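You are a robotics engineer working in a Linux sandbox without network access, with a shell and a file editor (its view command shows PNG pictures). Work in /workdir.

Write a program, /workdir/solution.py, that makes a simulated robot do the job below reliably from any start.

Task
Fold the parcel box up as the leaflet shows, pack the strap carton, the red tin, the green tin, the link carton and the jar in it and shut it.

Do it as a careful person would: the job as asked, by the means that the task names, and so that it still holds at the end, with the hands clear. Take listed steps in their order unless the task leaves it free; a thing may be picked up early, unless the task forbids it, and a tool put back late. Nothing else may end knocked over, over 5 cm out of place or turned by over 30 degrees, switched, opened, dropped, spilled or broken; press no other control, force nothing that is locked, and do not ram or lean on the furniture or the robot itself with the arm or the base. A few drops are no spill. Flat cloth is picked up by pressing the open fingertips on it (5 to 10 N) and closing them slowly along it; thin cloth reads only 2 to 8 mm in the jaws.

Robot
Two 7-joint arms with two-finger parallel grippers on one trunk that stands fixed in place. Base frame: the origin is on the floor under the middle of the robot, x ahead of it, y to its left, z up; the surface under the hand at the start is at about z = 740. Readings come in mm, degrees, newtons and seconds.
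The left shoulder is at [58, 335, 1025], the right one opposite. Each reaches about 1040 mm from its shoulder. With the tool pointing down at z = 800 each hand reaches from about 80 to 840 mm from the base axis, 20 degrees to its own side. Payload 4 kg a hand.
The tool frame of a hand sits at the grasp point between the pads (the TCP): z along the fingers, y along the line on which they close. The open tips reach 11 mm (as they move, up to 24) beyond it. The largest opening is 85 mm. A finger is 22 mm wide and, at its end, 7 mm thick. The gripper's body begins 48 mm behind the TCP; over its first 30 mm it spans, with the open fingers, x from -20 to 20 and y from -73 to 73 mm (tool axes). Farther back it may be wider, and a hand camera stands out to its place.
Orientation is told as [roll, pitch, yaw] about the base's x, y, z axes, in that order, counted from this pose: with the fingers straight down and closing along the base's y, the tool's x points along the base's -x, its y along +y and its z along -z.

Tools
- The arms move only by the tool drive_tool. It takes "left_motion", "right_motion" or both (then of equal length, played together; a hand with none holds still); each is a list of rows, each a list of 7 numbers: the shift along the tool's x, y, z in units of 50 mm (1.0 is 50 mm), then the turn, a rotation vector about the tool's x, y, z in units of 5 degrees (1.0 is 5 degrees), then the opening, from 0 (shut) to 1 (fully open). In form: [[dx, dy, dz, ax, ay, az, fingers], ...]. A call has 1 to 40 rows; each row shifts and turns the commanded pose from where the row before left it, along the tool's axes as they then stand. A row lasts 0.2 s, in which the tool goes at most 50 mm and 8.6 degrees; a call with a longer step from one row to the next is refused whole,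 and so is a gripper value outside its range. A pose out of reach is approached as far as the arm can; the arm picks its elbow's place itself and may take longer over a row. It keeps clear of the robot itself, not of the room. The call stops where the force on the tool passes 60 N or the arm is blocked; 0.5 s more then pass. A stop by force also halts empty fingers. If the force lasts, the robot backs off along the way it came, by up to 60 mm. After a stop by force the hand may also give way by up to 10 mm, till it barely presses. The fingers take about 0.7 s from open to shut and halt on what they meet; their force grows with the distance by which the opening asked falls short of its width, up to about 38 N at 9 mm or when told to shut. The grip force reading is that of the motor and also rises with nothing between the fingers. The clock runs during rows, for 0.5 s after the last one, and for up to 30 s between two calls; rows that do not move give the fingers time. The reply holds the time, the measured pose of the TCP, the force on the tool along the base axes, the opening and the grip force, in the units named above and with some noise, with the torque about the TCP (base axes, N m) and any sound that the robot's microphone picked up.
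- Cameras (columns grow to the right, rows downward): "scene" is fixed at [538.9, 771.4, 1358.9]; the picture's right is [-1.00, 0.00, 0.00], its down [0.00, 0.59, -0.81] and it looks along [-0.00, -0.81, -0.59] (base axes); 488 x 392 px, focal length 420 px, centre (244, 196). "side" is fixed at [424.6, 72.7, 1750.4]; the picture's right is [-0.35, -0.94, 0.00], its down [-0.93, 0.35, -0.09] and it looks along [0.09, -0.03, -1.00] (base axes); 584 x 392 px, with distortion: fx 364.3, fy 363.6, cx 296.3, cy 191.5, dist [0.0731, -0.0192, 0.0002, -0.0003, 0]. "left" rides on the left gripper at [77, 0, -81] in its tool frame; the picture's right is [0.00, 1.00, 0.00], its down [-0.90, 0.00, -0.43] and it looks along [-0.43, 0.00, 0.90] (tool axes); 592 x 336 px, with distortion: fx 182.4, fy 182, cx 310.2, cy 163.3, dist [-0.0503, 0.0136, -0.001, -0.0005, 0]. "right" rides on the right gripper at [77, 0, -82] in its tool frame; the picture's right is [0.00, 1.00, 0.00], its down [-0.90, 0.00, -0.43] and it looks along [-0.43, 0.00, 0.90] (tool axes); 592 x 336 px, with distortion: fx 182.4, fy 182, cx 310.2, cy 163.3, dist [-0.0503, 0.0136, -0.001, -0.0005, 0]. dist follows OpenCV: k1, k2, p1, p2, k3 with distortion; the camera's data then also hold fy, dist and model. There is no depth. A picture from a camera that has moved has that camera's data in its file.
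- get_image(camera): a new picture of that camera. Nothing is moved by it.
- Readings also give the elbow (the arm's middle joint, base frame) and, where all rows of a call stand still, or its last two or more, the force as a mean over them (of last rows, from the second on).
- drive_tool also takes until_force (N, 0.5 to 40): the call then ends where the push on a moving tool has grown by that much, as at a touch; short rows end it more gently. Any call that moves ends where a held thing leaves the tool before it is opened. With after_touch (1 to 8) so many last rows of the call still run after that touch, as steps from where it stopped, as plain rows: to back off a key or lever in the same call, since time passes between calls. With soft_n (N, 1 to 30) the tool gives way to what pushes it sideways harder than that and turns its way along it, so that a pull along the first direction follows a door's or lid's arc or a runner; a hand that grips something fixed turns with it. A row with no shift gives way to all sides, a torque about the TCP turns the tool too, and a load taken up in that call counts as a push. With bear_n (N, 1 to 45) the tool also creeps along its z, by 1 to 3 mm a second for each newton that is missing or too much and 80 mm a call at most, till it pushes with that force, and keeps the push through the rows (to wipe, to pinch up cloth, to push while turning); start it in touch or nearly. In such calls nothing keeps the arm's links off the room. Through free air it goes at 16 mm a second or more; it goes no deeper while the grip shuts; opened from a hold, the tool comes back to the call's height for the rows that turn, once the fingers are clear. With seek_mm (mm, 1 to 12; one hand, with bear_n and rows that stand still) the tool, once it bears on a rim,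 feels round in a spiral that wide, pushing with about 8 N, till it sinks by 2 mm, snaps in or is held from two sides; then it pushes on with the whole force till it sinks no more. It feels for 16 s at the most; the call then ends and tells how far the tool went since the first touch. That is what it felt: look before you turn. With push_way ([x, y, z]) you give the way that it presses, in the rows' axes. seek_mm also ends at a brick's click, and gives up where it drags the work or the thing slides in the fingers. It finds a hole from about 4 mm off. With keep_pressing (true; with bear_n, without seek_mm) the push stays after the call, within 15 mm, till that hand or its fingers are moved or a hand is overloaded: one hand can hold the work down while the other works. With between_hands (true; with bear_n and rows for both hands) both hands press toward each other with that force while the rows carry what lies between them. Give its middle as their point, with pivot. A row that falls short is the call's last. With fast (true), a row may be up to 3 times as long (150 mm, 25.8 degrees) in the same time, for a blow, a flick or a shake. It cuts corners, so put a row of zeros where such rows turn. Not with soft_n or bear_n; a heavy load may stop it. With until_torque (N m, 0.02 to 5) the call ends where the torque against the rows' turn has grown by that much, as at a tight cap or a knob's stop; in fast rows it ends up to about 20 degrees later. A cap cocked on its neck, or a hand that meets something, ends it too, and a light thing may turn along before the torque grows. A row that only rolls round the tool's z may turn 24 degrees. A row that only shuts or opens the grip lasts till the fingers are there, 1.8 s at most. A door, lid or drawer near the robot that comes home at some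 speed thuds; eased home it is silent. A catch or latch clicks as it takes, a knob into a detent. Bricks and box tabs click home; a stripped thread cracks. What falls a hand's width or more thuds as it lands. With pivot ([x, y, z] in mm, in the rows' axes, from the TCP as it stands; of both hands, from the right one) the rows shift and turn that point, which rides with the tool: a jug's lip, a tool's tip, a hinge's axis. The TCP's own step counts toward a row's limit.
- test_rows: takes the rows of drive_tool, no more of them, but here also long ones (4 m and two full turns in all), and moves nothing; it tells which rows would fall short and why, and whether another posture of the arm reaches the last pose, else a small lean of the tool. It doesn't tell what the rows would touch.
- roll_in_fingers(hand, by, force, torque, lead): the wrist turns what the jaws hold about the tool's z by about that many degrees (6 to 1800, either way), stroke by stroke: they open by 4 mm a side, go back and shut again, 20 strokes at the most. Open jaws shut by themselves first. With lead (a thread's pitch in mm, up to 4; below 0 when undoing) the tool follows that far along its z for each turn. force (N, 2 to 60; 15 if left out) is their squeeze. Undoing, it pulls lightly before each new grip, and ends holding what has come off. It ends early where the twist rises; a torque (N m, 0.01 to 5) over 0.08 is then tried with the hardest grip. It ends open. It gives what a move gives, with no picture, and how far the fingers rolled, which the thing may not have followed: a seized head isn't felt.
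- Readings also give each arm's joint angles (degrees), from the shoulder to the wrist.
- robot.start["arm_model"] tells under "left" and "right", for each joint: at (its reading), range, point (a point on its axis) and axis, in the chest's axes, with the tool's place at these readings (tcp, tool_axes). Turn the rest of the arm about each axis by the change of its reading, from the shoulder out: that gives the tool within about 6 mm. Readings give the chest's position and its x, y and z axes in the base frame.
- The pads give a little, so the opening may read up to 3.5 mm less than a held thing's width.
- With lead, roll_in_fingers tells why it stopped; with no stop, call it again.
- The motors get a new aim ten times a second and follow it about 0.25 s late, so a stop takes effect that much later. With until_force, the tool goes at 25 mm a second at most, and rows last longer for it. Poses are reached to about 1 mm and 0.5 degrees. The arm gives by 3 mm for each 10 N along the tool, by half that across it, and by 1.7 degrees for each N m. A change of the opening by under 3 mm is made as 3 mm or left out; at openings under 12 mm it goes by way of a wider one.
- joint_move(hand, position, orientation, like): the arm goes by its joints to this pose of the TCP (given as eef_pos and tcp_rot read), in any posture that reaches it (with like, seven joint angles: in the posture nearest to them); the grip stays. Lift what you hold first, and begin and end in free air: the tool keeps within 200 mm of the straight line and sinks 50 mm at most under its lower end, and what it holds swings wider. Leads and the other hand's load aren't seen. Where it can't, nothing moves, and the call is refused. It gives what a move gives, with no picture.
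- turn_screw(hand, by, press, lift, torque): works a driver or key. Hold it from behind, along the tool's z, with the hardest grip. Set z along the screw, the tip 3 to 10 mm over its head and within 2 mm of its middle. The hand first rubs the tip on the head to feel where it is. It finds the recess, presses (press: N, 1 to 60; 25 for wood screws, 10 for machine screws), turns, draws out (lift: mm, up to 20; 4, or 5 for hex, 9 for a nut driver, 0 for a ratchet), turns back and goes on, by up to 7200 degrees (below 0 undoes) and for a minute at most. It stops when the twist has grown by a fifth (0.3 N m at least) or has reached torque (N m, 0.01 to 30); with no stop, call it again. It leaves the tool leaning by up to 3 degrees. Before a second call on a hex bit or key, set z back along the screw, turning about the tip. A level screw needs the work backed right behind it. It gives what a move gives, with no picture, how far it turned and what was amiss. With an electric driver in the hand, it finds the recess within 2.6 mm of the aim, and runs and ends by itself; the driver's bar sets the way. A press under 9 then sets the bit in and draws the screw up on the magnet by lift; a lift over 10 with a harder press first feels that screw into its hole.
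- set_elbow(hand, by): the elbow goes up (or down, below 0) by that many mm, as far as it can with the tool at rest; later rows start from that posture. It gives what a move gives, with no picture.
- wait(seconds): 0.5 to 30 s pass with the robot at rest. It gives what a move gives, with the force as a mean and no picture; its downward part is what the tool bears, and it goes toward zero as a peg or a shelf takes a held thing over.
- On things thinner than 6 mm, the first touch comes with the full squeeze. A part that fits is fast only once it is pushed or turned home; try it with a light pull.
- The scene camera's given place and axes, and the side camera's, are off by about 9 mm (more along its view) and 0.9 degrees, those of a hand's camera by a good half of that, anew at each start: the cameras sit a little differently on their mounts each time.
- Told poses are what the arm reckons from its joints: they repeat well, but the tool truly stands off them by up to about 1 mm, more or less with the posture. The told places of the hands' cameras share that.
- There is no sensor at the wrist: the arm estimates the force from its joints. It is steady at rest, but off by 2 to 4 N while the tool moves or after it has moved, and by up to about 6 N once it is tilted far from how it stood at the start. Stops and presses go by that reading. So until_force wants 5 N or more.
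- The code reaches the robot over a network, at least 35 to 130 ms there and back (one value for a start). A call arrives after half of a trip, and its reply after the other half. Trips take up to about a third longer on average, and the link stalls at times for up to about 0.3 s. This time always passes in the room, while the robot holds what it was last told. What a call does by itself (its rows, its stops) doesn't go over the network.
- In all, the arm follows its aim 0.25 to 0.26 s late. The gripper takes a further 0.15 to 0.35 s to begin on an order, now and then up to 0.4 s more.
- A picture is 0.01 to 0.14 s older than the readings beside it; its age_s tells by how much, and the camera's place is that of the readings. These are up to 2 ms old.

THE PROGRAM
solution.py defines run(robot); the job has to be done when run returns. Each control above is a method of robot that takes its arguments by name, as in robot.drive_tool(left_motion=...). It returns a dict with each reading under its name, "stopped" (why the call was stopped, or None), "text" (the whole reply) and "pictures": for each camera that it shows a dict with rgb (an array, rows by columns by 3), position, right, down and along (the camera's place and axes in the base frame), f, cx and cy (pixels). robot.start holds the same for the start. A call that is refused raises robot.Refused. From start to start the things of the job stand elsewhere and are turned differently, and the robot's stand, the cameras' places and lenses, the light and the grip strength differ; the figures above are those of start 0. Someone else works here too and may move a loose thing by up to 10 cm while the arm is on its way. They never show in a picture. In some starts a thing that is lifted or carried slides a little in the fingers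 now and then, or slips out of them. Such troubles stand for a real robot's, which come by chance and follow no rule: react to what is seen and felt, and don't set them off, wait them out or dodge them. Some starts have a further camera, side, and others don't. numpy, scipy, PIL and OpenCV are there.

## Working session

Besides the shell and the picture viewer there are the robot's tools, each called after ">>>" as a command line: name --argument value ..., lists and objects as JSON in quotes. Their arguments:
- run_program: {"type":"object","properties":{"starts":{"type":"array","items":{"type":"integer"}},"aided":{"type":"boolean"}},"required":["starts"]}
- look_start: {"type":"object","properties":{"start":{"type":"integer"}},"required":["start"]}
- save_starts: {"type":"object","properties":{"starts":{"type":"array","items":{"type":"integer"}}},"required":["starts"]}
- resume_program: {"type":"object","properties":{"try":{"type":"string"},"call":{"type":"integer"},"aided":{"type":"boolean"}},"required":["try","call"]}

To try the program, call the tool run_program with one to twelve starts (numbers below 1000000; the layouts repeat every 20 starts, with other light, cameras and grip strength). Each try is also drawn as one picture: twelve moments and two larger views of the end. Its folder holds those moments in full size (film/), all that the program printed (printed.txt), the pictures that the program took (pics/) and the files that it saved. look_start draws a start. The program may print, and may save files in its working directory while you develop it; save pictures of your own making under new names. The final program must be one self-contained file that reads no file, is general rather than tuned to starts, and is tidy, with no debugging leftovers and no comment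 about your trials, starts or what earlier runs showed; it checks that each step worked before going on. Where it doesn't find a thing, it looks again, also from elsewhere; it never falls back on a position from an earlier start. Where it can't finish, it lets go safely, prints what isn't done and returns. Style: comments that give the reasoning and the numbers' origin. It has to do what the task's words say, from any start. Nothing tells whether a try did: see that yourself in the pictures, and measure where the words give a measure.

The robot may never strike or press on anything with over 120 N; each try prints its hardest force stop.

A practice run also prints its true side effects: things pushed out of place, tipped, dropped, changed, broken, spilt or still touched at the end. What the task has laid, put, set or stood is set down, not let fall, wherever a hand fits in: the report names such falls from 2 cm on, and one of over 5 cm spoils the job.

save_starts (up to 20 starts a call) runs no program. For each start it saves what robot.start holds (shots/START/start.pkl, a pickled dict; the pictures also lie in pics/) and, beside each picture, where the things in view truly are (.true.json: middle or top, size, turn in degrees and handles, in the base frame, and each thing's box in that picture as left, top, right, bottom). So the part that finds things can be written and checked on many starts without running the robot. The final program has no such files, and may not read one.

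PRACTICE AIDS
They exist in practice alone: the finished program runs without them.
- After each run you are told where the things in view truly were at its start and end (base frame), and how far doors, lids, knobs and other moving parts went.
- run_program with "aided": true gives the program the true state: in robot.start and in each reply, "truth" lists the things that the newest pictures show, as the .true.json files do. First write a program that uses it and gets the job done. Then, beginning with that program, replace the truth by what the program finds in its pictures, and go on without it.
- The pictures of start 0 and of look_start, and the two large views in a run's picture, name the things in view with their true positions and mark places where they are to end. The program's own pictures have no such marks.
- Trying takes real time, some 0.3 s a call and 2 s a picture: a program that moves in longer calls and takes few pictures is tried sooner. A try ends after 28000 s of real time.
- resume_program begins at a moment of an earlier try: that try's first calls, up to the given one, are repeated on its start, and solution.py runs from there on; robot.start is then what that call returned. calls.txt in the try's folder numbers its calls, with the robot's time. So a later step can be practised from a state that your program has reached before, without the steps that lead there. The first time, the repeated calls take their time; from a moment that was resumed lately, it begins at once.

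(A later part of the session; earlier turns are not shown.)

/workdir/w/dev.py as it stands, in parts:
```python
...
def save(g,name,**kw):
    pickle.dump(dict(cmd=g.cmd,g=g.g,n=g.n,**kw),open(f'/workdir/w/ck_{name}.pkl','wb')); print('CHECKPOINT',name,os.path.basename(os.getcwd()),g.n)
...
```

>>> run_program --starts '[140,145,147,148,150,151,152,154,155,156,157,161]'

```text
start 140: the program ran to its end; ended at 1308 s after 541 calls; force stops 0; side effects: none; picture: runs/159_start140/film.png
truly, at the start (base frame, mm): parcel box middle [448.0, 89.0, 741.0], turned -125.0 degrees; strap carton middle [559.0, 292.0, 749.0], turned -64.0 degrees; parcel box inside top [450.0, 88.0, 743.0], turned -125.0 degrees; red tin middle [723.0, 311.0, 752.0], turned -42.0 degrees; green tin middle [434.0, -157.0, 752.0], turned 77.0 degrees; link carton middle [637.0, -208.0, 749.0], turned -95.0 degrees; jar middle [734.0, -154.0, 754.0], turned 5.0 degrees; parcel box right lid wing middle [529.0, -110.0, 741.0], turned to 0.0 degrees (shut 90.0, open 0.0); parcel box left front ear middle [444.0, 247.0, 741.0], turned to -0.0 degrees (shut 90.0, open 0.0); parcel box left side middle [521.0, 194.0, 741.0], turned to 0.0 degrees (shut 90.0, open 0.0); parcel box right back ear middle [450.0, -68.0, 741.0], turned to 0.0 degrees (shut 90.0, open 0.0); parcel box front wall middle [373.0, 140.0, 741.0], turned to -0.0 degrees (shut 90.0, open 0.0); parcel box left back ear middle [595.0, 143.0, 741.0], turned to 0.0 degrees (shut 90.0, open 0.0); parcel box wall top middle [353.0, 154.0, 741.0], turned to -0.0 degrees (shut 90.0, open 0.0); parcel box inner wall middle [333.0, 168.0, 741.0], turned to -0.0 degrees (shut 90.0, open 0.0); parcel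 box lid middle [593.0, -11.0, 741.0], turned to -0.0 degrees (shut 90.0, open 0.0)
truly, at the end (base frame, mm): parcel box middle [417.0, 15.0, 741.0], turned -87.0 degrees; strap carton middle [392.0, 51.0, 752.0], turned -86.0 degrees; parcel box inside top [419.0, 15.0, 743.0], turned -87.0 degrees; red tin middle [441.0, 65.0, 755.0], turned -38.0 degrees; green tin middle [446.0, -34.0, 755.0], turned 34.0 degrees; link carton middle [394.0, -40.0, 752.0], turned -176.0 degrees; jar middle [451.0, 13.0, 757.0], turned 113.0 degrees; buckle strap middle [383.0, 513.0, 759.0], turned -90.0 degrees; tail strap middle [427.0, 511.0, 759.0], turned -90.0 degrees; strap rest middle [405.0, 510.0, 748.0], turned -90.0 degrees; dish middle [530.0, 475.0, 747.0], turned -90.0 degrees; sanding block middle [410.0, 640.0, 751.0], turned -10.0 degrees; deep steel case middle [522.0, 700.0, 768.0], turned -90.0 degrees; parcel box left side middle [412.0, 121.0, 763.0], turned to 89.8 degrees (shut 90.0, open 0.0); parcel box left lid wing middle [417.0, 116.0, 765.0], turned to 92.6 degrees (shut 90.0, open 0.0); parcel box right side middle [423.0, -92.0, 763.0], turned to 89.7 degrees (shut 90.0, open 0.0)
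truly, parts that move: parcel box right lid wing turns from 90 (shut) to 0 (open) degrees: 0 at the start, 0 to 159 on the way, 92 at the end; parcel box left front ear turns from 90 (shut) to 0 (open) degrees: -0 at the start, -28.4 to 142.9 on the way, 89.5 at the end; parcel box left side turns from 90 (shut) to 0 (open) degrees: 0 at the start, 0 to 146.7 on the way, 89.8 at the end; parcel box right back ear turns from 90 (shut) to 0 (open) degrees: 0 at the start, -29.8 to 143.3 on the way, 89.3 at the end; parcel box front wall turns from 90 (shut) to 0 (open) degrees: -0 at the start, -0.1 to 90.9 on the way, 89.3 at the end; parcel box left back ear turns from 90 (shut) to 0 (open) degrees: 0 at the start, -28.4 to 141.1 on the way, 89.3 at the end; parcel box wall top turns from 90 (shut) to 0 (open) degrees: -0 at the start, -0 to 98.7 on the way, 89.4 at the end; parcel box inner wall turns from 90 (shut) to 0 (open) degrees: -0 at the start, -0 to 108.6 on the way, 89.6 at the end

start 145: the program ran to its end; ended at 1282 s after 553 calls; force stops 0; side effects: none; picture: runs/159_start145/film.png
truly, at the start (base frame, mm): parcel box middle [444.0, -42.0, 741.0], turned -102.0 degrees; strap carton middle [380.0, 195.0, 749.0], turned -115.0 degrees; parcel box inside top [446.0, -43.0, 743.0], turned -102.0 degrees; red tin middle [611.0, 256.0, 752.0], turned -151.0 degrees; green tin middle [447.0, -223.0, 752.0], turned 117.0 degrees; link carton middle [684.0, -259.0, 749.0], turned -71.0 degrees; jar middle [435.0, -393.0, 754.0], turned 143.0 degrees; parcel box right back ear middle [506.0, -186.0, 741.0], turned to 0.0 degrees (shut 90.0, open 0.0); parcel box left back ear middle [559.0, 64.0, 741.0], turned to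 0.0 degrees (shut 90.0, open 0.0); parcel box right lid wing middle [595.0, -195.0, 741.0], turned to 0.0 degrees (shut 90.0, open 0.0); parcel box left side middle [471.0, 83.0, 741.0], turned to 0.0 degrees (shut 90.0, open 0.0); parcel box right side middle [417.0, -168.0, 741.0], turned to 0.0 degrees (shut 90.0, open 0.0); parcel box left lid wing middle [644.0, 36.0, 741.0], turned to 0.0 degrees (shut 90.0, open 0.0); parcel box left front ear middle [380.0, 102.0, 741.0], turned to -0.0 degrees (shut 90.0, open 0.0); parcel box back wall middle [533.0, -61.0, 741.0], turned to -0.0 degrees (shut 90.0, open 0.0); parcel box right front ear middle [327.0, -148.0, 741.0], turned to -0.0 degrees (shut 90.0, open 0.0)
truly, at the end (base frame, mm): parcel box middle [417.0, -5.0, 741.0], turned -93.0 degrees; strap carton middle [395.0, 34.0, 752.0], turned 87.0 degrees; parcel box inside top [418.0, -5.0, 743.0], turned -93.0 degrees; red tin middle [446.0, 45.0, 755.0], turned -139.0 degrees; green tin middle [438.0, -56.0, 755.0], turned 99.0 degrees; link carton middle [384.0, -55.0, 752.0], turned -3.0 degrees; jar middle [448.0, -6.0, 757.0], turned -116.0 degrees; buckle strap middle [383.0, 463.0, 759.0], turned -90.0 degrees; tail strap middle [427.0, 461.0, 759.0], turned -90.0 degrees; strap rest middle [405.0, 460.0, 748.0], turned -90.0 degrees; dish middle [530.0, 425.0, 747.0], turned -90.0 degrees; parcel box right side middle [411.0, -111.0, 763.0], turned to 89.7 degrees (shut 90.0, open 0.0); parcel box right lid wing middle [417.0, -106.0, 765.0], turned to 92.2 degrees (shut 90.0, open 0.0); watch leaflet middle [704.0, 630.0, 873.0], turned -90.0 degrees; parcel box left side middle [422.0, 102.0, 763.0], turned to 89.7 degrees (shut 90.0,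 open 0.0); parcel box left lid wing middle [427.0, 96.0, 765.0], turned to 93.4 degrees (shut 90.0, open 0.0)
truly, parts that move: parcel box right back ear turns from 90 (shut) to 0 (open) degrees: 0 at the start, -33.9 to 145 on the way, 89.3 at the end; parcel box left back ear turns from 90 (shut) to 0 (open) degrees: 0 at the start, -27.9 to 142.4 on the way, 89.3 at the end; parcel box right lid wing turns from 90 (shut) to 0 (open) degrees: 0 at the start, 0 to 158.6 on the way, 92.2 at the end; parcel box left side turns from 90 (shut) to 0 (open) degrees: 0 at the start, 0 to 146.4 on the way, 89.7 at the end; parcel box right side turns from 90 (shut) to 0 (open) degrees: 0 at the start, 0 to 148 on the way, 89.7 at the end; parcel box left lid wing turns from 90 (shut) to 0 (open) degrees: 0 at the start, 0 to 160.8 on the way, 93.4 at the end; parcel box left front ear turns from 90 (shut) to 0 (open) degrees: -0 at the start, -27.9 to 142.6 on the way, 89.5 at the end; parcel box back wall turns from 90 (shut) to 0 (open) degrees: -0 at the start, -0 to 90.6 on the way, 50.3 at the end

start 147: the program ran to its end; ended at 1351 s after 553 calls; force stops 0; side effects: none; picture: runs/159_start147/film.png
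truly, at the start (base frame, mm): parcel box middle [565.0, -55.0, 741.0], turned 83.0 degrees; strap carton middle [575.0, 240.0, 749.0], turned 97.0 degrees; parcel box inside top [564.0, -55.0, 743.0], turned 83.0 degrees; red tin middle [447.0, 220.0, 752.0], turned -68.0 degrees; green tin middle [468.0, -247.0, 752.0], turned 31.0 degrees; link carton middle [745.0, -194.0, 749.0], turned 52.0 degrees; jar middle [549.0, -268.0, 754.0], turned -35.0 degrees; parcel box left back ear middle [460.0, -171.0, 741.0], turned to 0.0 degrees (shut 90.0, open 0.0); parcel box left side middle [549.0, -182.0, 741.0], turned to 0.0 degrees (shut 90.0, open 0.0); parcel box right lid wing middle [403.0, 85.0, 741.0], turned to 0.0 degrees (shut 90.0, open 0.0); parcel box left lid wing middle [373.0, -150.0, 741.0], turned to 0.0 degrees (shut 90.0, open 0.0); parcel box right back ear middle [492.0, 83.0, 741.0], turned to 0.0 degrees (shut 90.0, open 0.0); parcel box left front ear middle [641.0, -194.0, 741.0], turned to -0.0 degrees (shut 90.0, open 0.0); parcel box back wall middle [475.0, -44.0, 741.0], turned to -0.0 degrees (shut 90.0, open 0.0); parcel box right side middle [582.0, 72.0, 741.0], turned to 0.0 degrees (shut 90.0, open 0.0); parcel box lid middle [391.0, -33.0, 741.0], turned to -0.0 degrees (shut 90.0, open 0.0)
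truly, at the end (base frame, mm): parcel box middle [544.0, -4.0, 741.0], turned 88.0 degrees; strap carton middle [569.0, -46.0, 752.0], turned 88.0 degrees; parcel box inside top [543.0, -4.0, 743.0], turned 88.0 degrees; red tin middle [518.0, -52.0, 755.0], turned -55.0 degrees; green tin middle [522.0, 49.0, 755.0], turned 14.0 degrees; link carton middle [575.0, 48.0, 752.0], turned -2.0 degrees; jar middle [513.0, 0.0, 757.0], turned 44.0 degrees; buckle strap middle [433.0, 463.0, 759.0], turned -90.0 degrees; tail strap middle [477.0, 461.0, 759.0], turned -90.0 degrees; strap rest middle [455.0, 460.0, 748.0], turned -90.0 degrees; sanding block middle [460.0, 590.0, 751.0], turned -10.0 degrees; dish middle [580.0, 425.0, 747.0], turned -90.0 degrees; deep steel case middle [572.0, 650.0, 768.0], turned -90.0 degrees; parcel box left side middle [541.0, -110.0, 763.0], turned to 89.8 degrees (shut 90.0, open 0.0); parcel box left lid wing middle [536.0, -104.0, 765.0], turned to 93.1 degrees (shut 90.0, open 0.0); parcel box left back ear middle [476.0, -83.0, 763.0], turned to 89.3 degrees (shut 90.0, open 0.0)
truly, parts that move: parcel box left back ear turns from 90 (shut) to 0 (open) degrees: 0 at the start, -27.9 to 141.1 on the way, 89.3 at the end; parcel box left side turns from 90 (shut) to 0 (open) degrees: 0 at the start, 0 to 146.6 on the way, 89.8 at the end; parcel box right lid wing turns from 90 (shut) to 0 (open) degrees: 0 at the start, 0 to 161 on the way, 94 at the end; parcel box left lid wing turns from 90 (shut) to 0 (open) degrees: 0 at the start, 0 to 159.5 on the way, 93.1 at the end; parcel box right back ear turns from 90 (shut) to 0 (open) degrees: 0 at the start, -27.9 to 143.2 on the way, 89.3 at the end; parcel box left front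 ear turns from 90 (shut) to 0 (open) degrees: -0 at the start, -27.9 to 142.2 on the way, 89.5 at the end; parcel box back wall turns from 90 (shut) to 0 (open) degrees: -0 at the start, -1 to 90.6 on the way, 50.3 at the end; parcel box right side turns from 90 (shut) to 0 (open) degrees: 0 at the start, 0 to 146.4 on the way, 89.7 at the end

start 148: the program ran to its end; ended at 1244 s after 533 calls; force stops 0; side effects: none; picture: runs/159_start148/film.png
truly, at the start (base frame, mm): parcel box middle [423.0, -93.0, 741.0], turned -55.0 degrees; strap carton middle [392.0, 163.0, 749.0], turned 155.0 degrees; parcel box inside top [424.0, -92.0, 743.0], turned -55.0 degrees; red tin middle [272.0, 211.0, 752.0], turned -159.0 degrees; green tin middle [402.0, -343.0, 752.0], turned -135.0 degrees; link carton middle [627.0, -255.0, 749.0], turned -65.0 degrees; jar middle [266.0, -309.0, 754.0], turned 168.0 degrees; parcel box left lid wing middle [502.0, 107.0, 741.0], turned to 0.0 degrees (shut 90.0, open 0.0); parcel box lid middle [567.0, 9.0, 741.0], turned to -0.0 degrees (shut 90.0, open 0.0); parcel box lid flap middle [634.0, 55.0, 741.0], turned to 0.0 degrees (shut 90.0, open 0.0); parcel box left back ear middle [423.0, 64.0, 741.0], turned to 0.0 degrees (shut 90.0, open 0.0); parcel box back wall middle [497.0, -40.0, 741.0], turned to -0.0 degrees (shut 90.0, open 0.0); parcel box right front ear middle [420.0, -251.0, 741.0], turned to -0.0 degrees (shut 90.0, open 0.0); parcel box left side middle [349.0, 12.0, 741.0], turned to 0.0 degrees (shut 90.0, open 0.0); parcel box right side middle [496.0, -198.0, 741.0], turned to 0.0 degrees (shut 90.0, open 0.0); parcel box right lid wing middle [637.0, -87.0, 741.0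], turned to 0.0 degrees (shut 90.0, open 0.0)
truly, at the end (base frame, mm): parcel box middle [414.0, -7.0, 741.0], turned -90.0 degrees; strap carton middle [389.0, 31.0, 752.0], turned 90.0 degrees; parcel box inside top [416.0, -7.0, 743.0], turned -90.0 degrees; red tin middle [439.0, 42.0, 755.0], turned -129.0 degrees; green tin middle [439.0, -56.0, 755.0], turned -135.0 degrees; link carton middle [388.0, -61.0, 752.0], turned 1.0 degrees; jar middle [446.0, -8.0, 757.0], turned -101.0 degrees; tail strap middle [327.0, 361.0, 759.0], turned -90.0 degrees; deep steel case middle [422.0, 550.0, 768.0], turned -90.0 degrees; sanding block middle [310.0, 490.0, 751.0], turned -10.0 degrees; buckle strap middle [283.0, 363.0, 759.0], turned -90.0 degrees; strap rest middle [305.0, 360.0, 748.0], turned -90.0 degrees; dish middle [430.0, 325.0, 747.0], turned -90.0 degrees; watch leaflet middle [603.0, 530.0, 873.0], turned -90.0 degrees; dial movement middle [358.0, 700.0, 760.0], turned -160.0 degrees; watch parts board middle [330.0, 735.0, 749.0], turned -90.0 degrees
truly, parts that move: parcel box left lid wing turns from 90 (shut) to 0 (open) degrees: 0 at the start, 0 to 158.7 on the way, 91.8 at the end; parcel box lid turns from 90 (shut) to 0 (open) degrees: -0 at the start, -0.1 to 95.3 on the way, 95.3 at the end; parcel box lid flap turns from 90 (shut) to 0 (open) degrees: 0 at the start, 0 to 118.3 on the way, 84.2 at the end; parcel box left back ear turns from 90 (shut) to 0 (open) degrees: 0 at the start, -28.2 to 143.6 on the way, 89.3 at the end; parcel box back wall turns from 90 (shut) to 0 (open) degrees: -0 at the start, -0.2 to 90.6 on the way, 50.3 at the end; parcel box right front ear turns from 90 (shut) to 0 (open) degrees: -0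 at the start, -28 to 142.2 on the way, 89.5 at the end; parcel box left side turns from 90 (shut) to 0 (open) degrees: 0 at the start, 0 to 146.7 on the way, 89.7 at the end; parcel box right side turns from 90 (shut) to 0 (open) degrees: 0 at the start, 0 to 146.6 on the way, 89.7 at the end

start 150: the program ran to its end; ended at 1292 s after 544 calls; force stops 0; side effects: none; picture: runs/159_start150/film.png
truly, at the start (base frame, mm): parcel box middle [355.0, 38.0, 741.0], turned -120.0 degrees; strap carton middle [539.0, 252.0, 749.0], turned -106.0 degrees; parcel box inside top [356.0, 37.0, 743.0], turned -120.0 degrees; red tin middle [262.0, 233.0, 752.0], turned 27.0 degrees; green tin middle [445.0, -305.0, 752.0], turned 179.0 degrees; link carton middle [365.0, -318.0, 749.0], turned 174.0 degrees; jar middle [378.0, -204.0, 754.0], turned -26.0 degrees; parcel box left back ear middle [496.0, 104.0, 741.0], turned to 0.0 degrees (shut 90.0, open 0.0); parcel box left side middle [419.0, 149.0, 741.0], turned to 0.0 degrees (shut 90.0, open 0.0); parcel box left lid wing middle [569.0, 51.0, 741.0], turned to 0.0 degrees (shut 90.0, open 0.0); parcel box right lid wing middle [451.0, -154.0, 741.0], turned to 0.0 degrees (shut 90.0, open 0.0); parcel box left front ear middle [338.0, 195.0, 741.0], turned to -0.0 degrees (shut 90.0, open 0.0); parcel box back wall middle [433.0, -7.0, 741.0], turned to -0.0 degrees (shut 90.0, open 0.0); parcel box lid middle [507.0, -50.0, 741.0], turned to -0.0 degrees (shut 90.0, open 0.0); parcel box right back ear middle [369.0, -118.0, 741.0], turned to 0.0 degrees (shut 90.0, open 0.0); parcel box lid flap middle [577.0, -90.0, 741.0], turned to 0.0 degrees (shut 90.0, open 0.0)
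truly, at the end (base frame, mm): parcel box middle [411.0, 5.0, 741.0], turned -87.0 degrees; strap carton middle [385.0, 43.0, 752.0], turned 93.0 degrees; parcel box inside top [412.0, 5.0, 743.0], turned -87.0 degrees; red tin middle [434.0, 57.0, 755.0], turned 60.0 degrees; green tin middle [436.0, -44.0, 755.0], turned -179.0 degrees; link carton middle [385.0, -48.0, 752.0], turned -178.0 degrees; jar middle [442.0, 9.0, 757.0], turned 52.0 degrees; tail strap middle [327.0, 511.0, 759.0], turned -90.0 degrees; dish middle [430.0, 475.0, 747.0], turned -90.0 degrees; buckle strap middle [283.0, 513.0, 759.0], turned -90.0 degrees; strap rest middle [305.0, 510.0, 748.0], turned -90.0 degrees; sanding block middle [310.0, 640.0, 751.0], turned -10.0 degrees; deep steel case middle [422.0, 700.0, 768.0], turned -90.0 degrees; watch leaflet middle [604.0, 680.0, 873.0], turned -90.0 degrees; parcel box left side middle [405.0, 111.0, 763.0], turned to 90.0 degrees (shut 90.0, open 0.0); parcel box left lid wing middle [411.0, 106.0, 765.0], turned to 92.1 degrees (shut 90.0, open 0.0)
truly, parts that move: parcel box left back ear turns from 90 (shut) to 0 (open) degrees: 0 at the start, -37.1 to 141.9 on the way, 89.4 at the end; parcel box left side turns from 90 (shut) to 0 (open) degrees: 0 at the start, 0 to 148.8 on the way, 90 at the end; parcel box left lid wing turns from 90 (shut) to 0 (open) degrees: 0 at the start, 0 to 157.9 on the way, 92.1 at the end; parcel box right lid wing turns from 90 (shut) to 0 (open) degrees: 0 at the start, 0 to 159.3 on the way, 92.8 at the end; parcel box left front ear turns from 90 (shut) to 0 (open) degrees: -0 at the start, -37.1 to 142.2 on the way, 89.5 at the end; parcel box back wall turns from 90 (shut) to 0 (open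) degrees: -0 at the start, -0.3 to 90.6 on the way, 87.2 at the end; parcel box lid turns from 90 (shut) to 0 (open) degrees: -0 at the start, -0.2 to 95.4 on the way, 95.4 at the end; parcel box right back ear turns from 90 (shut) to 0 (open) degrees: 0 at the start, -38.4 to 141.5 on the way, 89.3 at the end

start 151: the program ran to its end; ended at 1372 s after 570 calls; force stops 0; side effects: none; picture: runs/159_start151/film.png
truly, at the start (base frame, mm): parcel box middle [403.0, -50.0, 741.0], turned -83.0 degrees; strap carton middle [607.0, 264.0, 749.0], turned -27.0 degrees; parcel box inside top [405.0, -50.0, 743.0], turned -83.0 degrees; red tin middle [355.0, 199.0, 752.0], turned -120.0 degrees; green tin middle [524.0, -319.0, 752.0], turned 33.0 degrees; link carton middle [449.0, -342.0, 749.0], turned 2.0 degrees; jar middle [585.0, -223.0, 754.0], turned 131.0 degrees; parcel box left lid wing middle [566.0, 90.0, 741.0], turned to 0.0 degrees (shut 90.0, open 0.0); parcel box left back ear middle [477.0, 88.0, 741.0], turned to 0.0 degrees (shut 90.0, open 0.0); parcel box left side middle [387.0, 77.0, 741.0], turned to 0.0 degrees (shut 90.0, open 0.0); parcel box right back ear middle [509.0, -166.0, 741.0], turned to 0.0 degrees (shut 90.0, open 0.0); parcel box lid middle [578.0, -28.0, 741.0], turned to -0.0 degrees (shut 90.0, open 0.0); parcel box back wall middle [493.0, -39.0, 741.0], turned to -0.0 degrees (shut 90.0, open 0.0); parcel box right side middle [419.0, -177.0, 741.0], turned to 0.0 degrees (shut 90.0, open 0.0); parcel box lid flap middle [659.0, -18.0, 741.0], turned to 0.0 degrees (shut 90.0, open 0.0); parcel box right lid wing middle [596.0, -145.0, 741.0], turned to 0.0 degrees (shut 90.0, open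 0.0)
truly, at the end (base frame, mm): parcel box middle [418.0, -18.0, 741.0], turned -90.0 degrees; strap carton middle [393.0, 21.0, 752.0], turned -90.0 degrees; parcel box inside top [420.0, -18.0, 743.0], turned -90.0 degrees; red tin middle [442.0, 31.0, 755.0], turned -89.0 degrees; green tin middle [442.0, -69.0, 755.0], turned 33.0 degrees; link carton middle [390.0, -71.0, 752.0], turned 0.0 degrees; jar middle [450.0, -19.0, 757.0], turned -154.0 degrees; tail strap middle [377.0, 461.0, 759.0], turned -90.0 degrees; buckle strap middle [333.0, 463.0, 759.0], turned -90.0 degrees; strap rest middle [355.0, 460.0, 748.0], turned -90.0 degrees; dish middle [480.0, 425.0, 747.0], turned -90.0 degrees; watch leaflet middle [654.0, 630.0, 873.0], turned -90.0 degrees; parcel box right side middle [418.0, -125.0, 763.0], turned to 90.0 degrees (shut 90.0, open 0.0); parcel box right lid wing middle [423.0, -119.0, 765.0], turned to 92.9 degrees (shut 90.0, open 0.0); parcel box right front ear middle [352.0, -97.0, 763.0], turned to 89.5 degrees (shut 90.0, open 0.0); parcel box left side middle [418.0, 89.0, 763.0], turned to 89.7 degrees (shut 90.0, open 0.0)
truly, parts that move: parcel box left lid wing turns from 90 (shut) to 0 (open) degrees: 0 at the start, 0 to 159.8 on the way, 92.6 at the end; parcel box left back ear turns from 90 (shut) to 0 (open) degrees: 0 at the start, -44.3 to 143.4 on the way, 89.3 at the end; parcel box left side turns from 90 (shut) to 0 (open) degrees: 0 at the start, 0 to 150.6 on the way, 89.7 at the end; parcel box right back ear turns from 90 (shut) to 0 (open) degrees: 0 at the start, -29.8 to 143.9 on the way, 89.4 at the end; parcel box lid turns from 90 (shut) to 0 (open) degrees: -0 at the start, -0.5 to 95.4 on the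 way, 95.4 at the end; parcel box back wall turns from 90 (shut) to 0 (open) degrees: -0 at the start, -0.1 to 90.6 on the way, 50.4 at the end; parcel box right side turns from 90 (shut) to 0 (open) degrees: 0 at the start, 0 to 147.1 on the way, 90 at the end; parcel box lid flap turns from 90 (shut) to 0 (open) degrees: 0 at the start, 0 to 121.9 on the way, 83.4 at the end

start 152: the program ran to its end; ended at 1661 s after 700 calls; force stops 0; side effects: none; picture: runs/159_start152/film.png
truly, at the start (base frame, mm): parcel box middle [468.0, -69.0, 741.0], turned -103.0 degrees; strap carton middle [521.0, 269.0, 749.0], turned -131.0 degrees; parcel box inside top [470.0, -69.0, 743.0], turned -103.0 degrees; red tin middle [356.0, 176.0, 752.0], turned 164.0 degrees; green tin middle [452.0, -285.0, 752.0], turned -26.0 degrees; link carton middle [545.0, -327.0, 749.0], turned 117.0 degrees; jar middle [733.0, -258.0, 754.0], turned 27.0 degrees; parcel box left side middle [498.0, 56.0, 741.0], turned to 0.0 degrees (shut 90.0, open 0.0); parcel box left front ear middle [407.0, 77.0, 741.0], turned to -0.0 degrees (shut 90.0, open 0.0); parcel box left back ear middle [585.0, 35.0, 741.0], turned to 0.0 degrees (shut 90.0, open 0.0); parcel box right back ear middle [526.0, -214.0, 741.0], turned to 0.0 degrees (shut 90.0, open 0.0); parcel box right side middle [439.0, -193.0, 741.0], turned to 0.0 degrees (shut 90.0, open 0.0); parcel box left lid wing middle [669.0, 5.0, 741.0], turned to 0.0 degrees (shut 90.0, open 0.0); parcel box right lid wing middle [615.0, -225.0, 741.0], turned to 0.0 degrees (shut 90.0, open 0.0); dish middle [530.0, 425.0, 747.0], turned -90.0 degrees; parcel box right front ear middle [348.0, -172.0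, 741.0], turned to -0.0 degrees (shut 90.0, open 0.0)
truly, at the end (base frame, mm): parcel box middle [415.0, 10.0, 741.0], turned -87.0 degrees; strap carton middle [390.0, 47.0, 752.0], turned 93.0 degrees; parcel box inside top [417.0, 10.0, 743.0], turned -87.0 degrees; red tin middle [438.0, 60.0, 755.0], turned -163.0 degrees; green tin middle [444.0, -38.0, 755.0], turned -23.0 degrees; jar middle [448.0, 10.0, 757.0], turned 94.0 degrees; buckle strap middle [383.0, 463.0, 759.0], turned -90.0 degrees; tail strap middle [427.0, 461.0, 759.0], turned -90.0 degrees; strap rest middle [405.0, 460.0, 748.0], turned -90.0 degrees; sanding block middle [410.0, 590.0, 751.0], turned -10.0 degrees; dish middle [530.0, 425.0, 747.0], turned -90.0 degrees; deep steel case middle [522.0, 650.0, 768.0], turned -90.0 degrees; parcel box left side middle [410.0, 116.0, 763.0], turned to 89.9 degrees (shut 90.0, open 0.0); parcel box left lid wing middle [415.0, 111.0, 765.0], turned to 92.2 degrees (shut 90.0, open 0.0); watch leaflet middle [703.0, 630.0, 873.0], turned -90.0 degrees; parcel box right side middle [421.0, -97.0, 763.0], turned to 90.1 degrees (shut 90.0, open 0.0)
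truly, parts that move: parcel box left side turns from 90 (shut) to 0 (open) degrees: 0 at the start, 0 to 146.6 on the way, 89.9 at the end; parcel box left front ear turns from 90 (shut) to 0 (open) degrees: -0 at the start, -27.9 to 141.4 on the way, 89.5 at the end; parcel box left back ear turns from 90 (shut) to 0 (open) degrees: 0 at the start, -27.9 to 144.7 on the way, 89.4 at the end; parcel box right back ear turns from 90 (shut) to 0 (open) degrees: 0 at the start, -39.7 to 143.3 on the way, 89.4 at the end; parcel box right side turns from 90 (shut) to 0 (open) degrees: 0 at the start, 0 to 149.4 on the way, 90.1 at the end; parcel box left lid wing turns from 90 (shut) to 0 (open) degrees: 0 at the start, 0 to 158.2 on the way, 92.2 at the end; parcel box right lid wing turns from 90 (shut) to 0 (open) degrees: 0 at the start, 0 to 159.8 on the way, 93 at the end; parcel box right front ear turns from 90 (shut) to 0 (open) degrees: -0 at the start, -39.8 to 141.9 on the way, 89.5 at the end
packing the jar: stopped in row 4 (right hand): the held thing left the tool; the commanded pose is now the measured one
packing the jar: stopped in row 15 (right hand): the held thing left the tool; the commanded pose is now the measured one

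start 154: the program ran to its end; ended at 1357 s after 571 calls; force stops 0; side effects: none; picture: runs/159_start154/film.png
truly, at the start (base frame, mm): parcel box middle [450.0, 6.0, 741.0], turned -77.0 degrees; strap carton middle [335.0, 326.0, 749.0], turned 93.0 degrees; parcel box inside top [452.0, 7.0, 743.0], turned -77.0 degrees; red tin middle [504.0, 238.0, 752.0], turned -92.0 degrees; green tin middle [542.0, -335.0, 752.0], turned -51.0 degrees; link carton middle [437.0, -252.0, 749.0], turned -9.0 degrees; jar middle [436.0, -362.0, 754.0], turned -96.0 degrees; parcel box left back ear middle [510.0, 151.0, 741.0], turned to 0.0 degrees (shut 90.0, open 0.0); parcel box left lid wing middle [599.0, 161.0, 741.0], turned to 0.0 degrees (shut 90.0, open 0.0); parcel box left side middle [422.0, 131.0, 741.0], turned to 0.0 degrees (shut 90.0, open 0.0); parcel box back wall middle [539.0, 26.0, 741.0], turned to -0.0 degrees (shut 90.0, open 0.0); parcel box left front ear middle [331.0, 111.0, 741.0], turned to -0.0 degrees (shut 90.0, open 0.0); parcel box lid middle [622.0, 45.0, 741.0], turned to -0.0 degrees (shut 90.0, open 0.0); dish middle [480.0, 425.0, 747.0], turned -90.0 degrees; parcel box lid flap middle [701.0, 63.0, 741.0], turned to 0.0 degrees (shut 90.0, open 0.0); parcel box right front ear middle [388.0, -139.0, 741.0], turned to -0.0 degrees (shut 90.0, open 0.0)
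truly, at the end (base frame, mm): parcel box middle [424.0, 9.0, 741.0], turned -89.0 degrees; strap carton middle [401.0, 47.0, 752.0], turned 91.0 degrees; parcel box inside top [425.0, 9.0, 743.0], turned -89.0 degrees; red tin middle [448.0, 58.0, 755.0], turned -76.0 degrees; green tin middle [451.0, -40.0, 755.0], turned -50.0 degrees; link carton middle [398.0, -43.0, 752.0], turned 1.0 degrees; jar middle [458.0, 9.0, 757.0], turned -5.0 degrees; tail strap middle [377.0, 461.0, 759.0], turned -90.0 degrees; buckle strap middle [333.0, 463.0, 759.0], turned -90.0 degrees; strap rest middle [355.0, 460.0, 748.0], turned -90.0 degrees; dish middle [480.0, 425.0, 747.0], turned -90.0 degrees; sanding block middle [360.0, 590.0, 751.0], turned -10.0 degrees; deep steel case middle [472.0, 650.0, 768.0], turned -90.0 degrees; watch leaflet middle [653.0, 630.0, 873.0], turned -90.0 degrees; parcel box left side middle [423.0, 116.0, 763.0], turned to 89.8 degrees (shut 90.0, open 0.0); parcel box left lid wing middle [427.0, 111.0, 768.0], turned to 91.3 degrees (shut 90.0, open 0.0)
truly, parts that move: parcel box left back ear turns from 90 (shut) to 0 (open) degrees: 0 at the start, -27.9 to 142.7 on the way, 89.3 at the end; parcel box left lid wing turns from 90 (shut) to 0 (open) degrees: 0 at the start, 0 to 156.7 on the way, 91.3 at the end; parcel box left side turns from 90 (shut) to 0 (open) degrees: 0 at the start, 0 to 146.5 on the way, 89.8 at the end; parcel box back wall turns from 90 (shut) to 0 (open) degrees: -0 at the start, -0.1 to 90.6 on the way, 87.1 at the end; parcel box left front ear turns from 90 (shut) to 0 (open) degrees: -0 at the start, -27.9 to 142.4 on the way, 89.5 at the end; parcel box lid turns from 90 (shut) to 0 (open) degrees: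 -0 at the start, -0.3 to 93.5 on the way, 93.5 at the end; parcel box lid flap turns from 90 (shut) to 0 (open) degrees: 0 at the start, 0 to 121 on the way, 86 at the end; parcel box right front ear turns from 90 (shut) to 0 (open) degrees: -0 at the start, -28.1 to 145.2 on the way, 89.5 at the end

start 155: the program ran to its end; ended at 1288 s after 534 calls; force stops 0; side effects: none; picture: runs/159_start155/film.png
truly, at the start (base frame, mm): parcel box middle [437.0, 56.0, 741.0], turned -95.0 degrees; strap carton middle [599.0, 277.0, 749.0], turned -159.0 degrees; parcel box inside top [439.0, 56.0, 743.0], turned -95.0 degrees; red tin middle [541.0, 365.0, 752.0], turned 39.0 degrees; green tin middle [501.0, -251.0, 752.0], turned 12.0 degrees; link carton middle [364.0, -200.0, 749.0], turned -8.0 degrees; jar middle [454.0, -135.0, 754.0], turned 7.0 degrees; parcel box left side middle [450.0, 184.0, 741.0], turned to 0.0 degrees (shut 90.0, open 0.0); parcel box left back ear middle [539.0, 175.0, 741.0], turned to 0.0 degrees (shut 90.0, open 0.0); parcel box left front ear middle [357.0, 193.0, 741.0], turned to -0.0 degrees (shut 90.0, open 0.0); parcel box left lid wing middle [627.0, 157.0, 741.0], turned to 0.0 degrees (shut 90.0, open 0.0); parcel box back wall middle [528.0, 48.0, 741.0], turned to -0.0 degrees (shut 90.0, open 0.0); parcel box lid middle [613.0, 40.0, 741.0], turned to -0.0 degrees (shut 90.0, open 0.0); parcel box front wall middle [347.0, 65.0, 741.0], turned to -0.0 degrees (shut 90.0, open 0.0); parcel box wall top middle [322.0, 68.0, 741.0], turned to -0.0 degrees (shut 90.0, open 0.0); parcel box right side middle [425.0, -71.0, 741.0], turned to 0.0 degrees (shut 90.0, open 0.0)
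truly, at the end (base frame, mm): parcel box middle [427.0, 21.0, 741.0], turned -86.0 degrees; strap carton middle [401.0, 58.0, 752.0], turned 95.0 degrees; parcel box inside top [429.0, 21.0, 743.0], turned -86.0 degrees; red tin middle [448.0, 73.0, 755.0], turned 43.0 degrees; green tin middle [458.0, -26.0, 755.0], turned 2.0 degrees; link carton middle [407.0, -33.0, 752.0], turned 4.0 degrees; jar middle [460.0, 25.0, 757.0], turned 42.0 degrees; tail strap middle [377.0, 511.0, 759.0], turned -90.0 degrees; buckle strap middle [333.0, 513.0, 759.0], turned -90.0 degrees; strap rest middle [355.0, 510.0, 748.0], turned -90.0 degrees; dish middle [480.0, 475.0, 747.0], turned -90.0 degrees; sanding block middle [360.0, 640.0, 751.0], turned -10.0 degrees; deep steel case middle [472.0, 700.0, 768.0], turned -90.0 degrees; parcel box left side middle [420.0, 127.0, 763.0], turned to 89.9 degrees (shut 90.0, open 0.0); parcel box left lid wing middle [425.0, 122.0, 765.0], turned to 93.2 degrees (shut 90.0, open 0.0); watch leaflet middle [654.0, 680.0, 873.0], turned -90.0 degrees
truly, parts that move: parcel box left side turns from 90 (shut) to 0 (open) degrees: 0 at the start, 0 to 148.2 on the way, 89.9 at the end; parcel box left back ear turns from 90 (shut) to 0 (open) degrees: 0 at the start, -34.7 to 143.9 on the way, 89.4 at the end; parcel box left front ear turns from 90 (shut) to 0 (open) degrees: -0 at the start, -34.7 to 142.7 on the way, 89.5 at the end; parcel box left lid wing turns from 90 (shut) to 0 (open) degrees: 0 at the start, 0 to 159.1 on the way, 93.2 at the end; parcel box back wall turns from 90 (shut) to 0 (open) degrees: -0 at the start, -0.1 to 90.6 on the way, 87.3 at the end; parcel box lid turns from 90 (shut) to 0 (open) degrees: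 -0 at the start, -0.1 to 95.7 on the way, 95.6 at the end; parcel box front wall turns from 90 (shut) to 0 (open) degrees: -0 at the start, -0 to 90.8 on the way, 89.3 at the end; parcel box wall top turns from 90 (shut) to 0 (open) degrees: -0 at the start, -0 to 98.9 on the way, 90.7 at the end

start 156: the program ran to its end; ended at 1257 s after 536 calls; force stops 0; side effects: none; picture: runs/159_start156/film.png
truly, at the start (base frame, mm): parcel box middle [396.0, -111.0, 741.0], turned -93.0 degrees; strap carton middle [593.0, 120.0, 749.0], turned -16.0 degrees; parcel box inside top [398.0, -111.0, 743.0], turned -93.0 degrees; red tin middle [323.0, 144.0, 752.0], turned -86.0 degrees; green tin middle [393.0, -338.0, 752.0], turned 118.0 degrees; link carton middle [450.0, -463.0, 749.0], turned -152.0 degrees; jar middle [320.0, -365.0, 754.0], turned -18.0 degrees; parcel box left side middle [402.0, 17.0, 741.0], turned to 0.0 degrees (shut 90.0, open 0.0); parcel box left front ear middle [309.0, 21.0, 741.0], turned to -0.0 degrees (shut 90.0, open 0.0); parcel box front wall middle [306.0, -107.0, 741.0], turned to -0.0 degrees (shut 90.0, open 0.0); parcel box left back ear middle [492.0, 13.0, 741.0], turned to 0.0 degrees (shut 90.0, open 0.0); parcel box wall top middle [281.0, -106.0, 741.0], turned to -0.0 degrees (shut 90.0, open 0.0); parcel box back wall middle [487.0, -115.0, 741.0], turned to -0.0 degrees (shut 90.0, open 0.0); parcel box inner wall middle [256.0, -105.0, 741.0], turned to -0.0 degrees (shut 90.0, open 0.0); parcel box left lid wing middle [580.0, -1.0, 741.0], turned to 0.0 degrees (shut 90.0, open 0.0); parcel box lid middle [572.0, -119.0, 741.0], turned to -0.0 degrees (shut 90.0, open 0.0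)
truly, at the end (base frame, mm): parcel box middle [414.0, -88.0, 741.0], turned -90.0 degrees; strap carton middle [391.0, -50.0, 752.0], turned -89.0 degrees; parcel box inside top [416.0, -88.0, 743.0], turned -90.0 degrees; red tin middle [439.0, -38.0, 755.0], turned -55.0 degrees; green tin middle [438.0, -137.0, 755.0], turned 118.0 degrees; link carton middle [386.0, -140.0, 752.0], turned -179.0 degrees; jar middle [449.0, -92.0, 757.0], turned 73.0 degrees; tail strap middle [377.0, 361.0, 759.0], turned -90.0 degrees; sanding block middle [360.0, 490.0, 751.0], turned -10.0 degrees; buckle strap middle [333.0, 363.0, 759.0], turned -90.0 degrees; strap rest middle [355.0, 360.0, 748.0], turned -90.0 degrees; deep steel case middle [472.0, 550.0, 768.0], turned -90.0 degrees; dish middle [480.0, 325.0, 747.0], turned -90.0 degrees; watch leaflet middle [653.0, 530.0, 873.0], turned -90.0 degrees; parcel box right side middle [414.0, -194.0, 763.0], turned to 89.8 degrees (shut 90.0, open 0.0); parcel box right lid wing middle [419.0, -189.0, 765.0], turned to 91.3 degrees (shut 90.0, open 0.0)
truly, parts that move: parcel box left side turns from 90 (shut) to 0 (open) degrees: 0 at the start, 0 to 148.7 on the way, 89.7 at the end; parcel box left front ear turns from 90 (shut) to 0 (open) degrees: -0 at the start, -37 to 142 on the way, 89.5 at the end; parcel box front wall turns from 90 (shut) to 0 (open) degrees: -0 at the start, -0.1 to 90.9 on the way, 89.3 at the end; parcel box left back ear turns from 90 (shut) to 0 (open) degrees: 0 at the start, -36.9 to 142.5 on the way, 89.3 at the end; parcel box wall top turns from 90 (shut) to 0 (open) degrees: -0 at the start, -0 to 98.8 on the way, 90.7 at the end; parcel box back wall turns from 90 (shut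) to 0 (open) degrees: -0 at the start, -0.1 to 90.6 on the way, 50.3 at the end; parcel box inner wall turns from 90 (shut) to 0 (open) degrees: -0 at the start, -0 to 109.5 on the way, 88.4 at the end; parcel box left lid wing turns from 90 (shut) to 0 (open) degrees: 0 at the start, 0 to 155.7 on the way, 90.2 at the end

start 157: the program ran to its end; ended at 1346 s after 562 calls; force stops 0; side effects: none; picture: runs/159_start157/film.png
truly, at the start (base frame, mm): parcel box middle [428.0, 11.0, 741.0], turned -94.0 degrees; strap carton middle [389.0, 269.0, 749.0], turned -45.0 degrees; parcel box inside top [430.0, 11.0, 743.0], turned -94.0 degrees; red tin middle [250.0, 263.0, 752.0], turned -135.0 degrees; green tin middle [291.0, -189.0, 752.0], turned 27.0 degrees; link carton middle [473.0, -269.0, 749.0], turned -44.0 degrees; jar middle [443.0, -204.0, 754.0], turned -139.0 degrees; parcel box left back ear middle [526.0, 133.0, 741.0], turned to 0.0 degrees (shut 90.0, open 0.0); parcel box left side middle [436.0, 139.0, 741.0], turned to 0.0 degrees (shut 90.0, open 0.0); parcel box left lid wing middle [614.0, 117.0, 741.0], turned to 0.0 degrees (shut 90.0, open 0.0); parcel box right back ear middle [510.0, -123.0, 741.0], turned to 0.0 degrees (shut 90.0, open 0.0); parcel box left front ear middle [344.0, 144.0, 741.0], turned to -0.0 degrees (shut 90.0, open 0.0); parcel box right side middle [420.0, -117.0, 741.0], turned to 0.0 degrees (shut 90.0, open 0.0); parcel box back wall middle [519.0, 5.0, 741.0], turned to -0.0 degrees (shut 90.0, open 0.0); parcel box right lid wing middle [599.0, -119.0, 741.0], turned to 0.0 degrees (shut 90.0, open 0.0); parcel box lid middle [604.0, -1.0, 741.0], turned to -0.0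 degrees (shut 90.0, open 0.0)
truly, at the end (base frame, mm): parcel box middle [422.0, -5.0, 741.0], turned -93.0 degrees; strap carton middle [400.0, 37.0, 752.0], turned -92.0 degrees; parcel box inside top [424.0, -5.0, 743.0], turned -93.0 degrees; red tin middle [448.0, 46.0, 755.0], turned -113.0 degrees; green tin middle [446.0, -57.0, 755.0], turned -5.0 degrees; link carton middle [395.0, -54.0, 752.0], turned -3.0 degrees; jar middle [455.0, -4.0, 757.0], turned -67.0 degrees; tail strap middle [327.0, 511.0, 759.0], turned -90.0 degrees; dish middle [430.0, 475.0, 747.0], turned -90.0 degrees; buckle strap middle [283.0, 513.0, 759.0], turned -90.0 degrees; strap rest middle [305.0, 510.0, 748.0], turned -90.0 degrees; sanding block middle [310.0, 640.0, 751.0], turned -10.0 degrees; deep steel case middle [422.0, 700.0, 768.0], turned -90.0 degrees; watch leaflet middle [603.0, 680.0, 873.0], turned -90.0 degrees; parcel box right side middle [417.0, -111.0, 763.0], turned to 90.1 degrees (shut 90.0, open 0.0); parcel box right lid wing middle [423.0, -106.0, 765.0], turned to 93.9 degrees (shut 90.0, open 0.0)
truly, parts that move: parcel box left back ear turns from 90 (shut) to 0 (open) degrees: 0 at the start, -34.3 to 143.7 on the way, 89.3 at the end; parcel box left side turns from 90 (shut) to 0 (open) degrees: 0 at the start, 0 to 148.1 on the way, 89.7 at the end; parcel box left lid wing turns from 90 (shut) to 0 (open) degrees: 0 at the start, 0 to 155.4 on the way, 90.2 at the end; parcel box right back ear turns from 90 (shut) to 0 (open) degrees: 0 at the start, -32.8 to 143.4 on the way, 89.4 at the end; parcel box left front ear turns from 90 (shut) to 0 (open) degrees: -0 at the start, -34.4 to 141.3 on the way, 89.5 at the end; parcel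 box right side turns from 90 (shut) to 0 (open) degrees: 0 at the start, 0 to 147.8 on the way, 90.1 at the end; parcel box back wall turns from 90 (shut) to 0 (open) degrees: -0 at the start, -0.1 to 90.6 on the way, 50.3 at the end; parcel box right lid wing turns from 90 (shut) to 0 (open) degrees: 0 at the start, 0 to 161.2 on the way, 93.9 at the end
packing the red tin: stopped in row 4 (left hand): the held thing left the tool; the commanded pose is now the measured one

start 161: the program ran to its end; ended at 1327 s after 542 calls; force stops 0; side effects: none; picture: runs/159_start161/film.png
truly, at the start (base frame, mm): parcel box middle [499.0, -126.0, 741.0], turned 68.0 degrees; strap carton middle [643.0, 75.0, 749.0], turned 33.0 degrees; parcel box inside top [497.0, -125.0, 743.0], turned 68.0 degrees; red tin middle [400.0, 125.0, 752.0], turned 15.0 degrees; green tin middle [313.0, -398.0, 752.0], turned -61.0 degrees; link carton middle [452.0, -329.0, 749.0], turned 171.0 degrees; jar middle [335.0, -295.0, 754.0], turned 106.0 degrees; parcel box left front ear middle [537.0, -279.0, 741.0], turned to -0.0 degrees (shut 90.0, open 0.0); parcel box right lid wing middle [377.0, 51.0, 741.0], turned to 0.0 degrees (shut 90.0, open 0.0); parcel box lid middle [335.0, -60.0, 741.0], turned to -0.0 degrees (shut 90.0, open 0.0); parcel box right back ear middle [463.0, 27.0, 741.0], turned to 0.0 degrees (shut 90.0, open 0.0); parcel box back wall middle [414.0, -92.0, 741.0], turned to -0.0 degrees (shut 90.0, open 0.0); parcel box left side middle [451.0, -244.0, 741.0], turned to 0.0 degrees (shut 90.0, open 0.0); parcel box lid flap middle [260.0, -29.0, 741.0], turned to 0.0 degrees (shut 90.0, open 0.0); parcel box right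 side middle [547.0, -7.0, 741.0], turned to 0.0 degrees (shut 90.0, open 0.0); parcel box wall top middle [606.0, -169.0, 741.0], turned to -0.0 degrees (shut 90.0, open 0.0)
truly, at the end (base frame, mm): parcel box middle [567.0, -96.0, 741.0], turned 90.0 degrees; strap carton middle [592.0, -134.0, 752.0], turned -89.0 degrees; parcel box inside top [565.0, -96.0, 743.0], turned 90.0 degrees; red tin middle [545.0, -147.0, 755.0], turned 46.0 degrees; green tin middle [543.0, -46.0, 755.0], turned -45.0 degrees; link carton middle [596.0, -43.0, 752.0], turned -179.0 degrees; jar middle [533.0, -95.0, 757.0], turned -178.0 degrees; tail strap middle [377.0, 361.0, 759.0], turned -90.0 degrees; sanding block middle [360.0, 490.0, 751.0], turned -10.0 degrees; buckle strap middle [333.0, 363.0, 759.0], turned -90.0 degrees; strap rest middle [355.0, 360.0, 748.0], turned -90.0 degrees; deep steel case middle [472.0, 550.0, 768.0], turned -90.0 degrees; dish middle [480.0, 325.0, 747.0], turned -90.0 degrees; watch leaflet middle [653.0, 530.0, 873.0], turned -90.0 degrees; parcel box left back ear middle [501.0, -179.0, 763.0], turned to 89.3 degrees (shut 90.0, open 0.0); parcel box left lid wing middle [562.0, -197.0, 765.0], turned to 93.4 degrees (shut 90.0, open 0.0)
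truly, parts that move: parcel box left front ear turns from 90 (shut) to 0 (open) degrees: -0 at the start, -49.1 to 144.4 on the way, 89.5 at the end; parcel box right lid wing turns from 90 (shut) to 0 (open) degrees: 0 at the start, 0 to 159.9 on the way, 93.2 at the end; parcel box lid turns from 90 (shut) to 0 (open) degrees: -0 at the start, -0.5 to 95.7 on the way, 95.7 at the end; parcel box right back ear turns from 90 (shut) to 0 (open) degrees: 0 at the start, -27.9 to 142.2 on the way, 89.4 at the end; parcel box back wall turns from 90 (shut) to 0 (open) degrees: -0 at the start, -0.3 to 90.6 on the way, 50.2 at the end; parcel box left side turns from 90 (shut) to 0 (open) degrees: 0 at the start, 0 to 151.9 on the way, 89.8 at the end; parcel box lid flap turns from 90 (shut) to 0 (open) degrees: 0 at the start, 0 to 110.5 on the way, 83.8 at the end; parcel box right side turns from 90 (shut) to 0 (open) degrees: 0 at the start, 0 to 146.4 on the way, 90.4 at the end
```

```bash
cd /workdir; ls runs/159_start152/film; ls runs/159_start152/pics/*.png | sed 's/.*\///' | sort -n | tail -16 | tr '\n' ' '; cat > w/sheet.py <<'E'
import sys,glob,os
from PIL import Image,ImageDraw
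ds=sorted(glob.glob(f'/workdir/runs/{sys.argv[1]}_*'),key=lambda d:int(d.split('start')[-1]))
W=Image.new('RGB',(3*660,((len(ds)+2)//3)*250))
for i,d in enumerate(ds):
    fs=sorted(glob.glob(d+'/pics/*.png'),key=lambda f:int(f.split('/')[-1].split('_')[0]))
    a=Image.open(fs[-10]).convert('RGB').crop((140,0,480,250)); b=Image.open(fs[-1]).convert('RGB').crop((150,0,470,250))
    x,y=660*(i%3),250*(i//3); W.paste(a,(x,y)); W.paste(b,(x+340,y)); ImageDraw.Draw(W).text((x+4,y+4),d.split('_')[-1],fill=(255,255,0))
W.save('/tmp/sheet.png')
E
python3 w/sheet.py 159
```

```text
00_0s.png
01_60s.png
02_100s.png
03_170s.png
04_253s.png
05_398s.png
06_556s.png
07_810s.png
08_950s.png
09_1180s.png
10_1382s.png
11_1661s.png
674_left.png 677_left.png 679_left.png 681_left.png 684_left.png 695_left.png 701_left.png 716_left.png 718_left.png 720_left.png 746_left.png 748_left.png 750_left.png 757_left.png 759_left.png 761_left.png 
```

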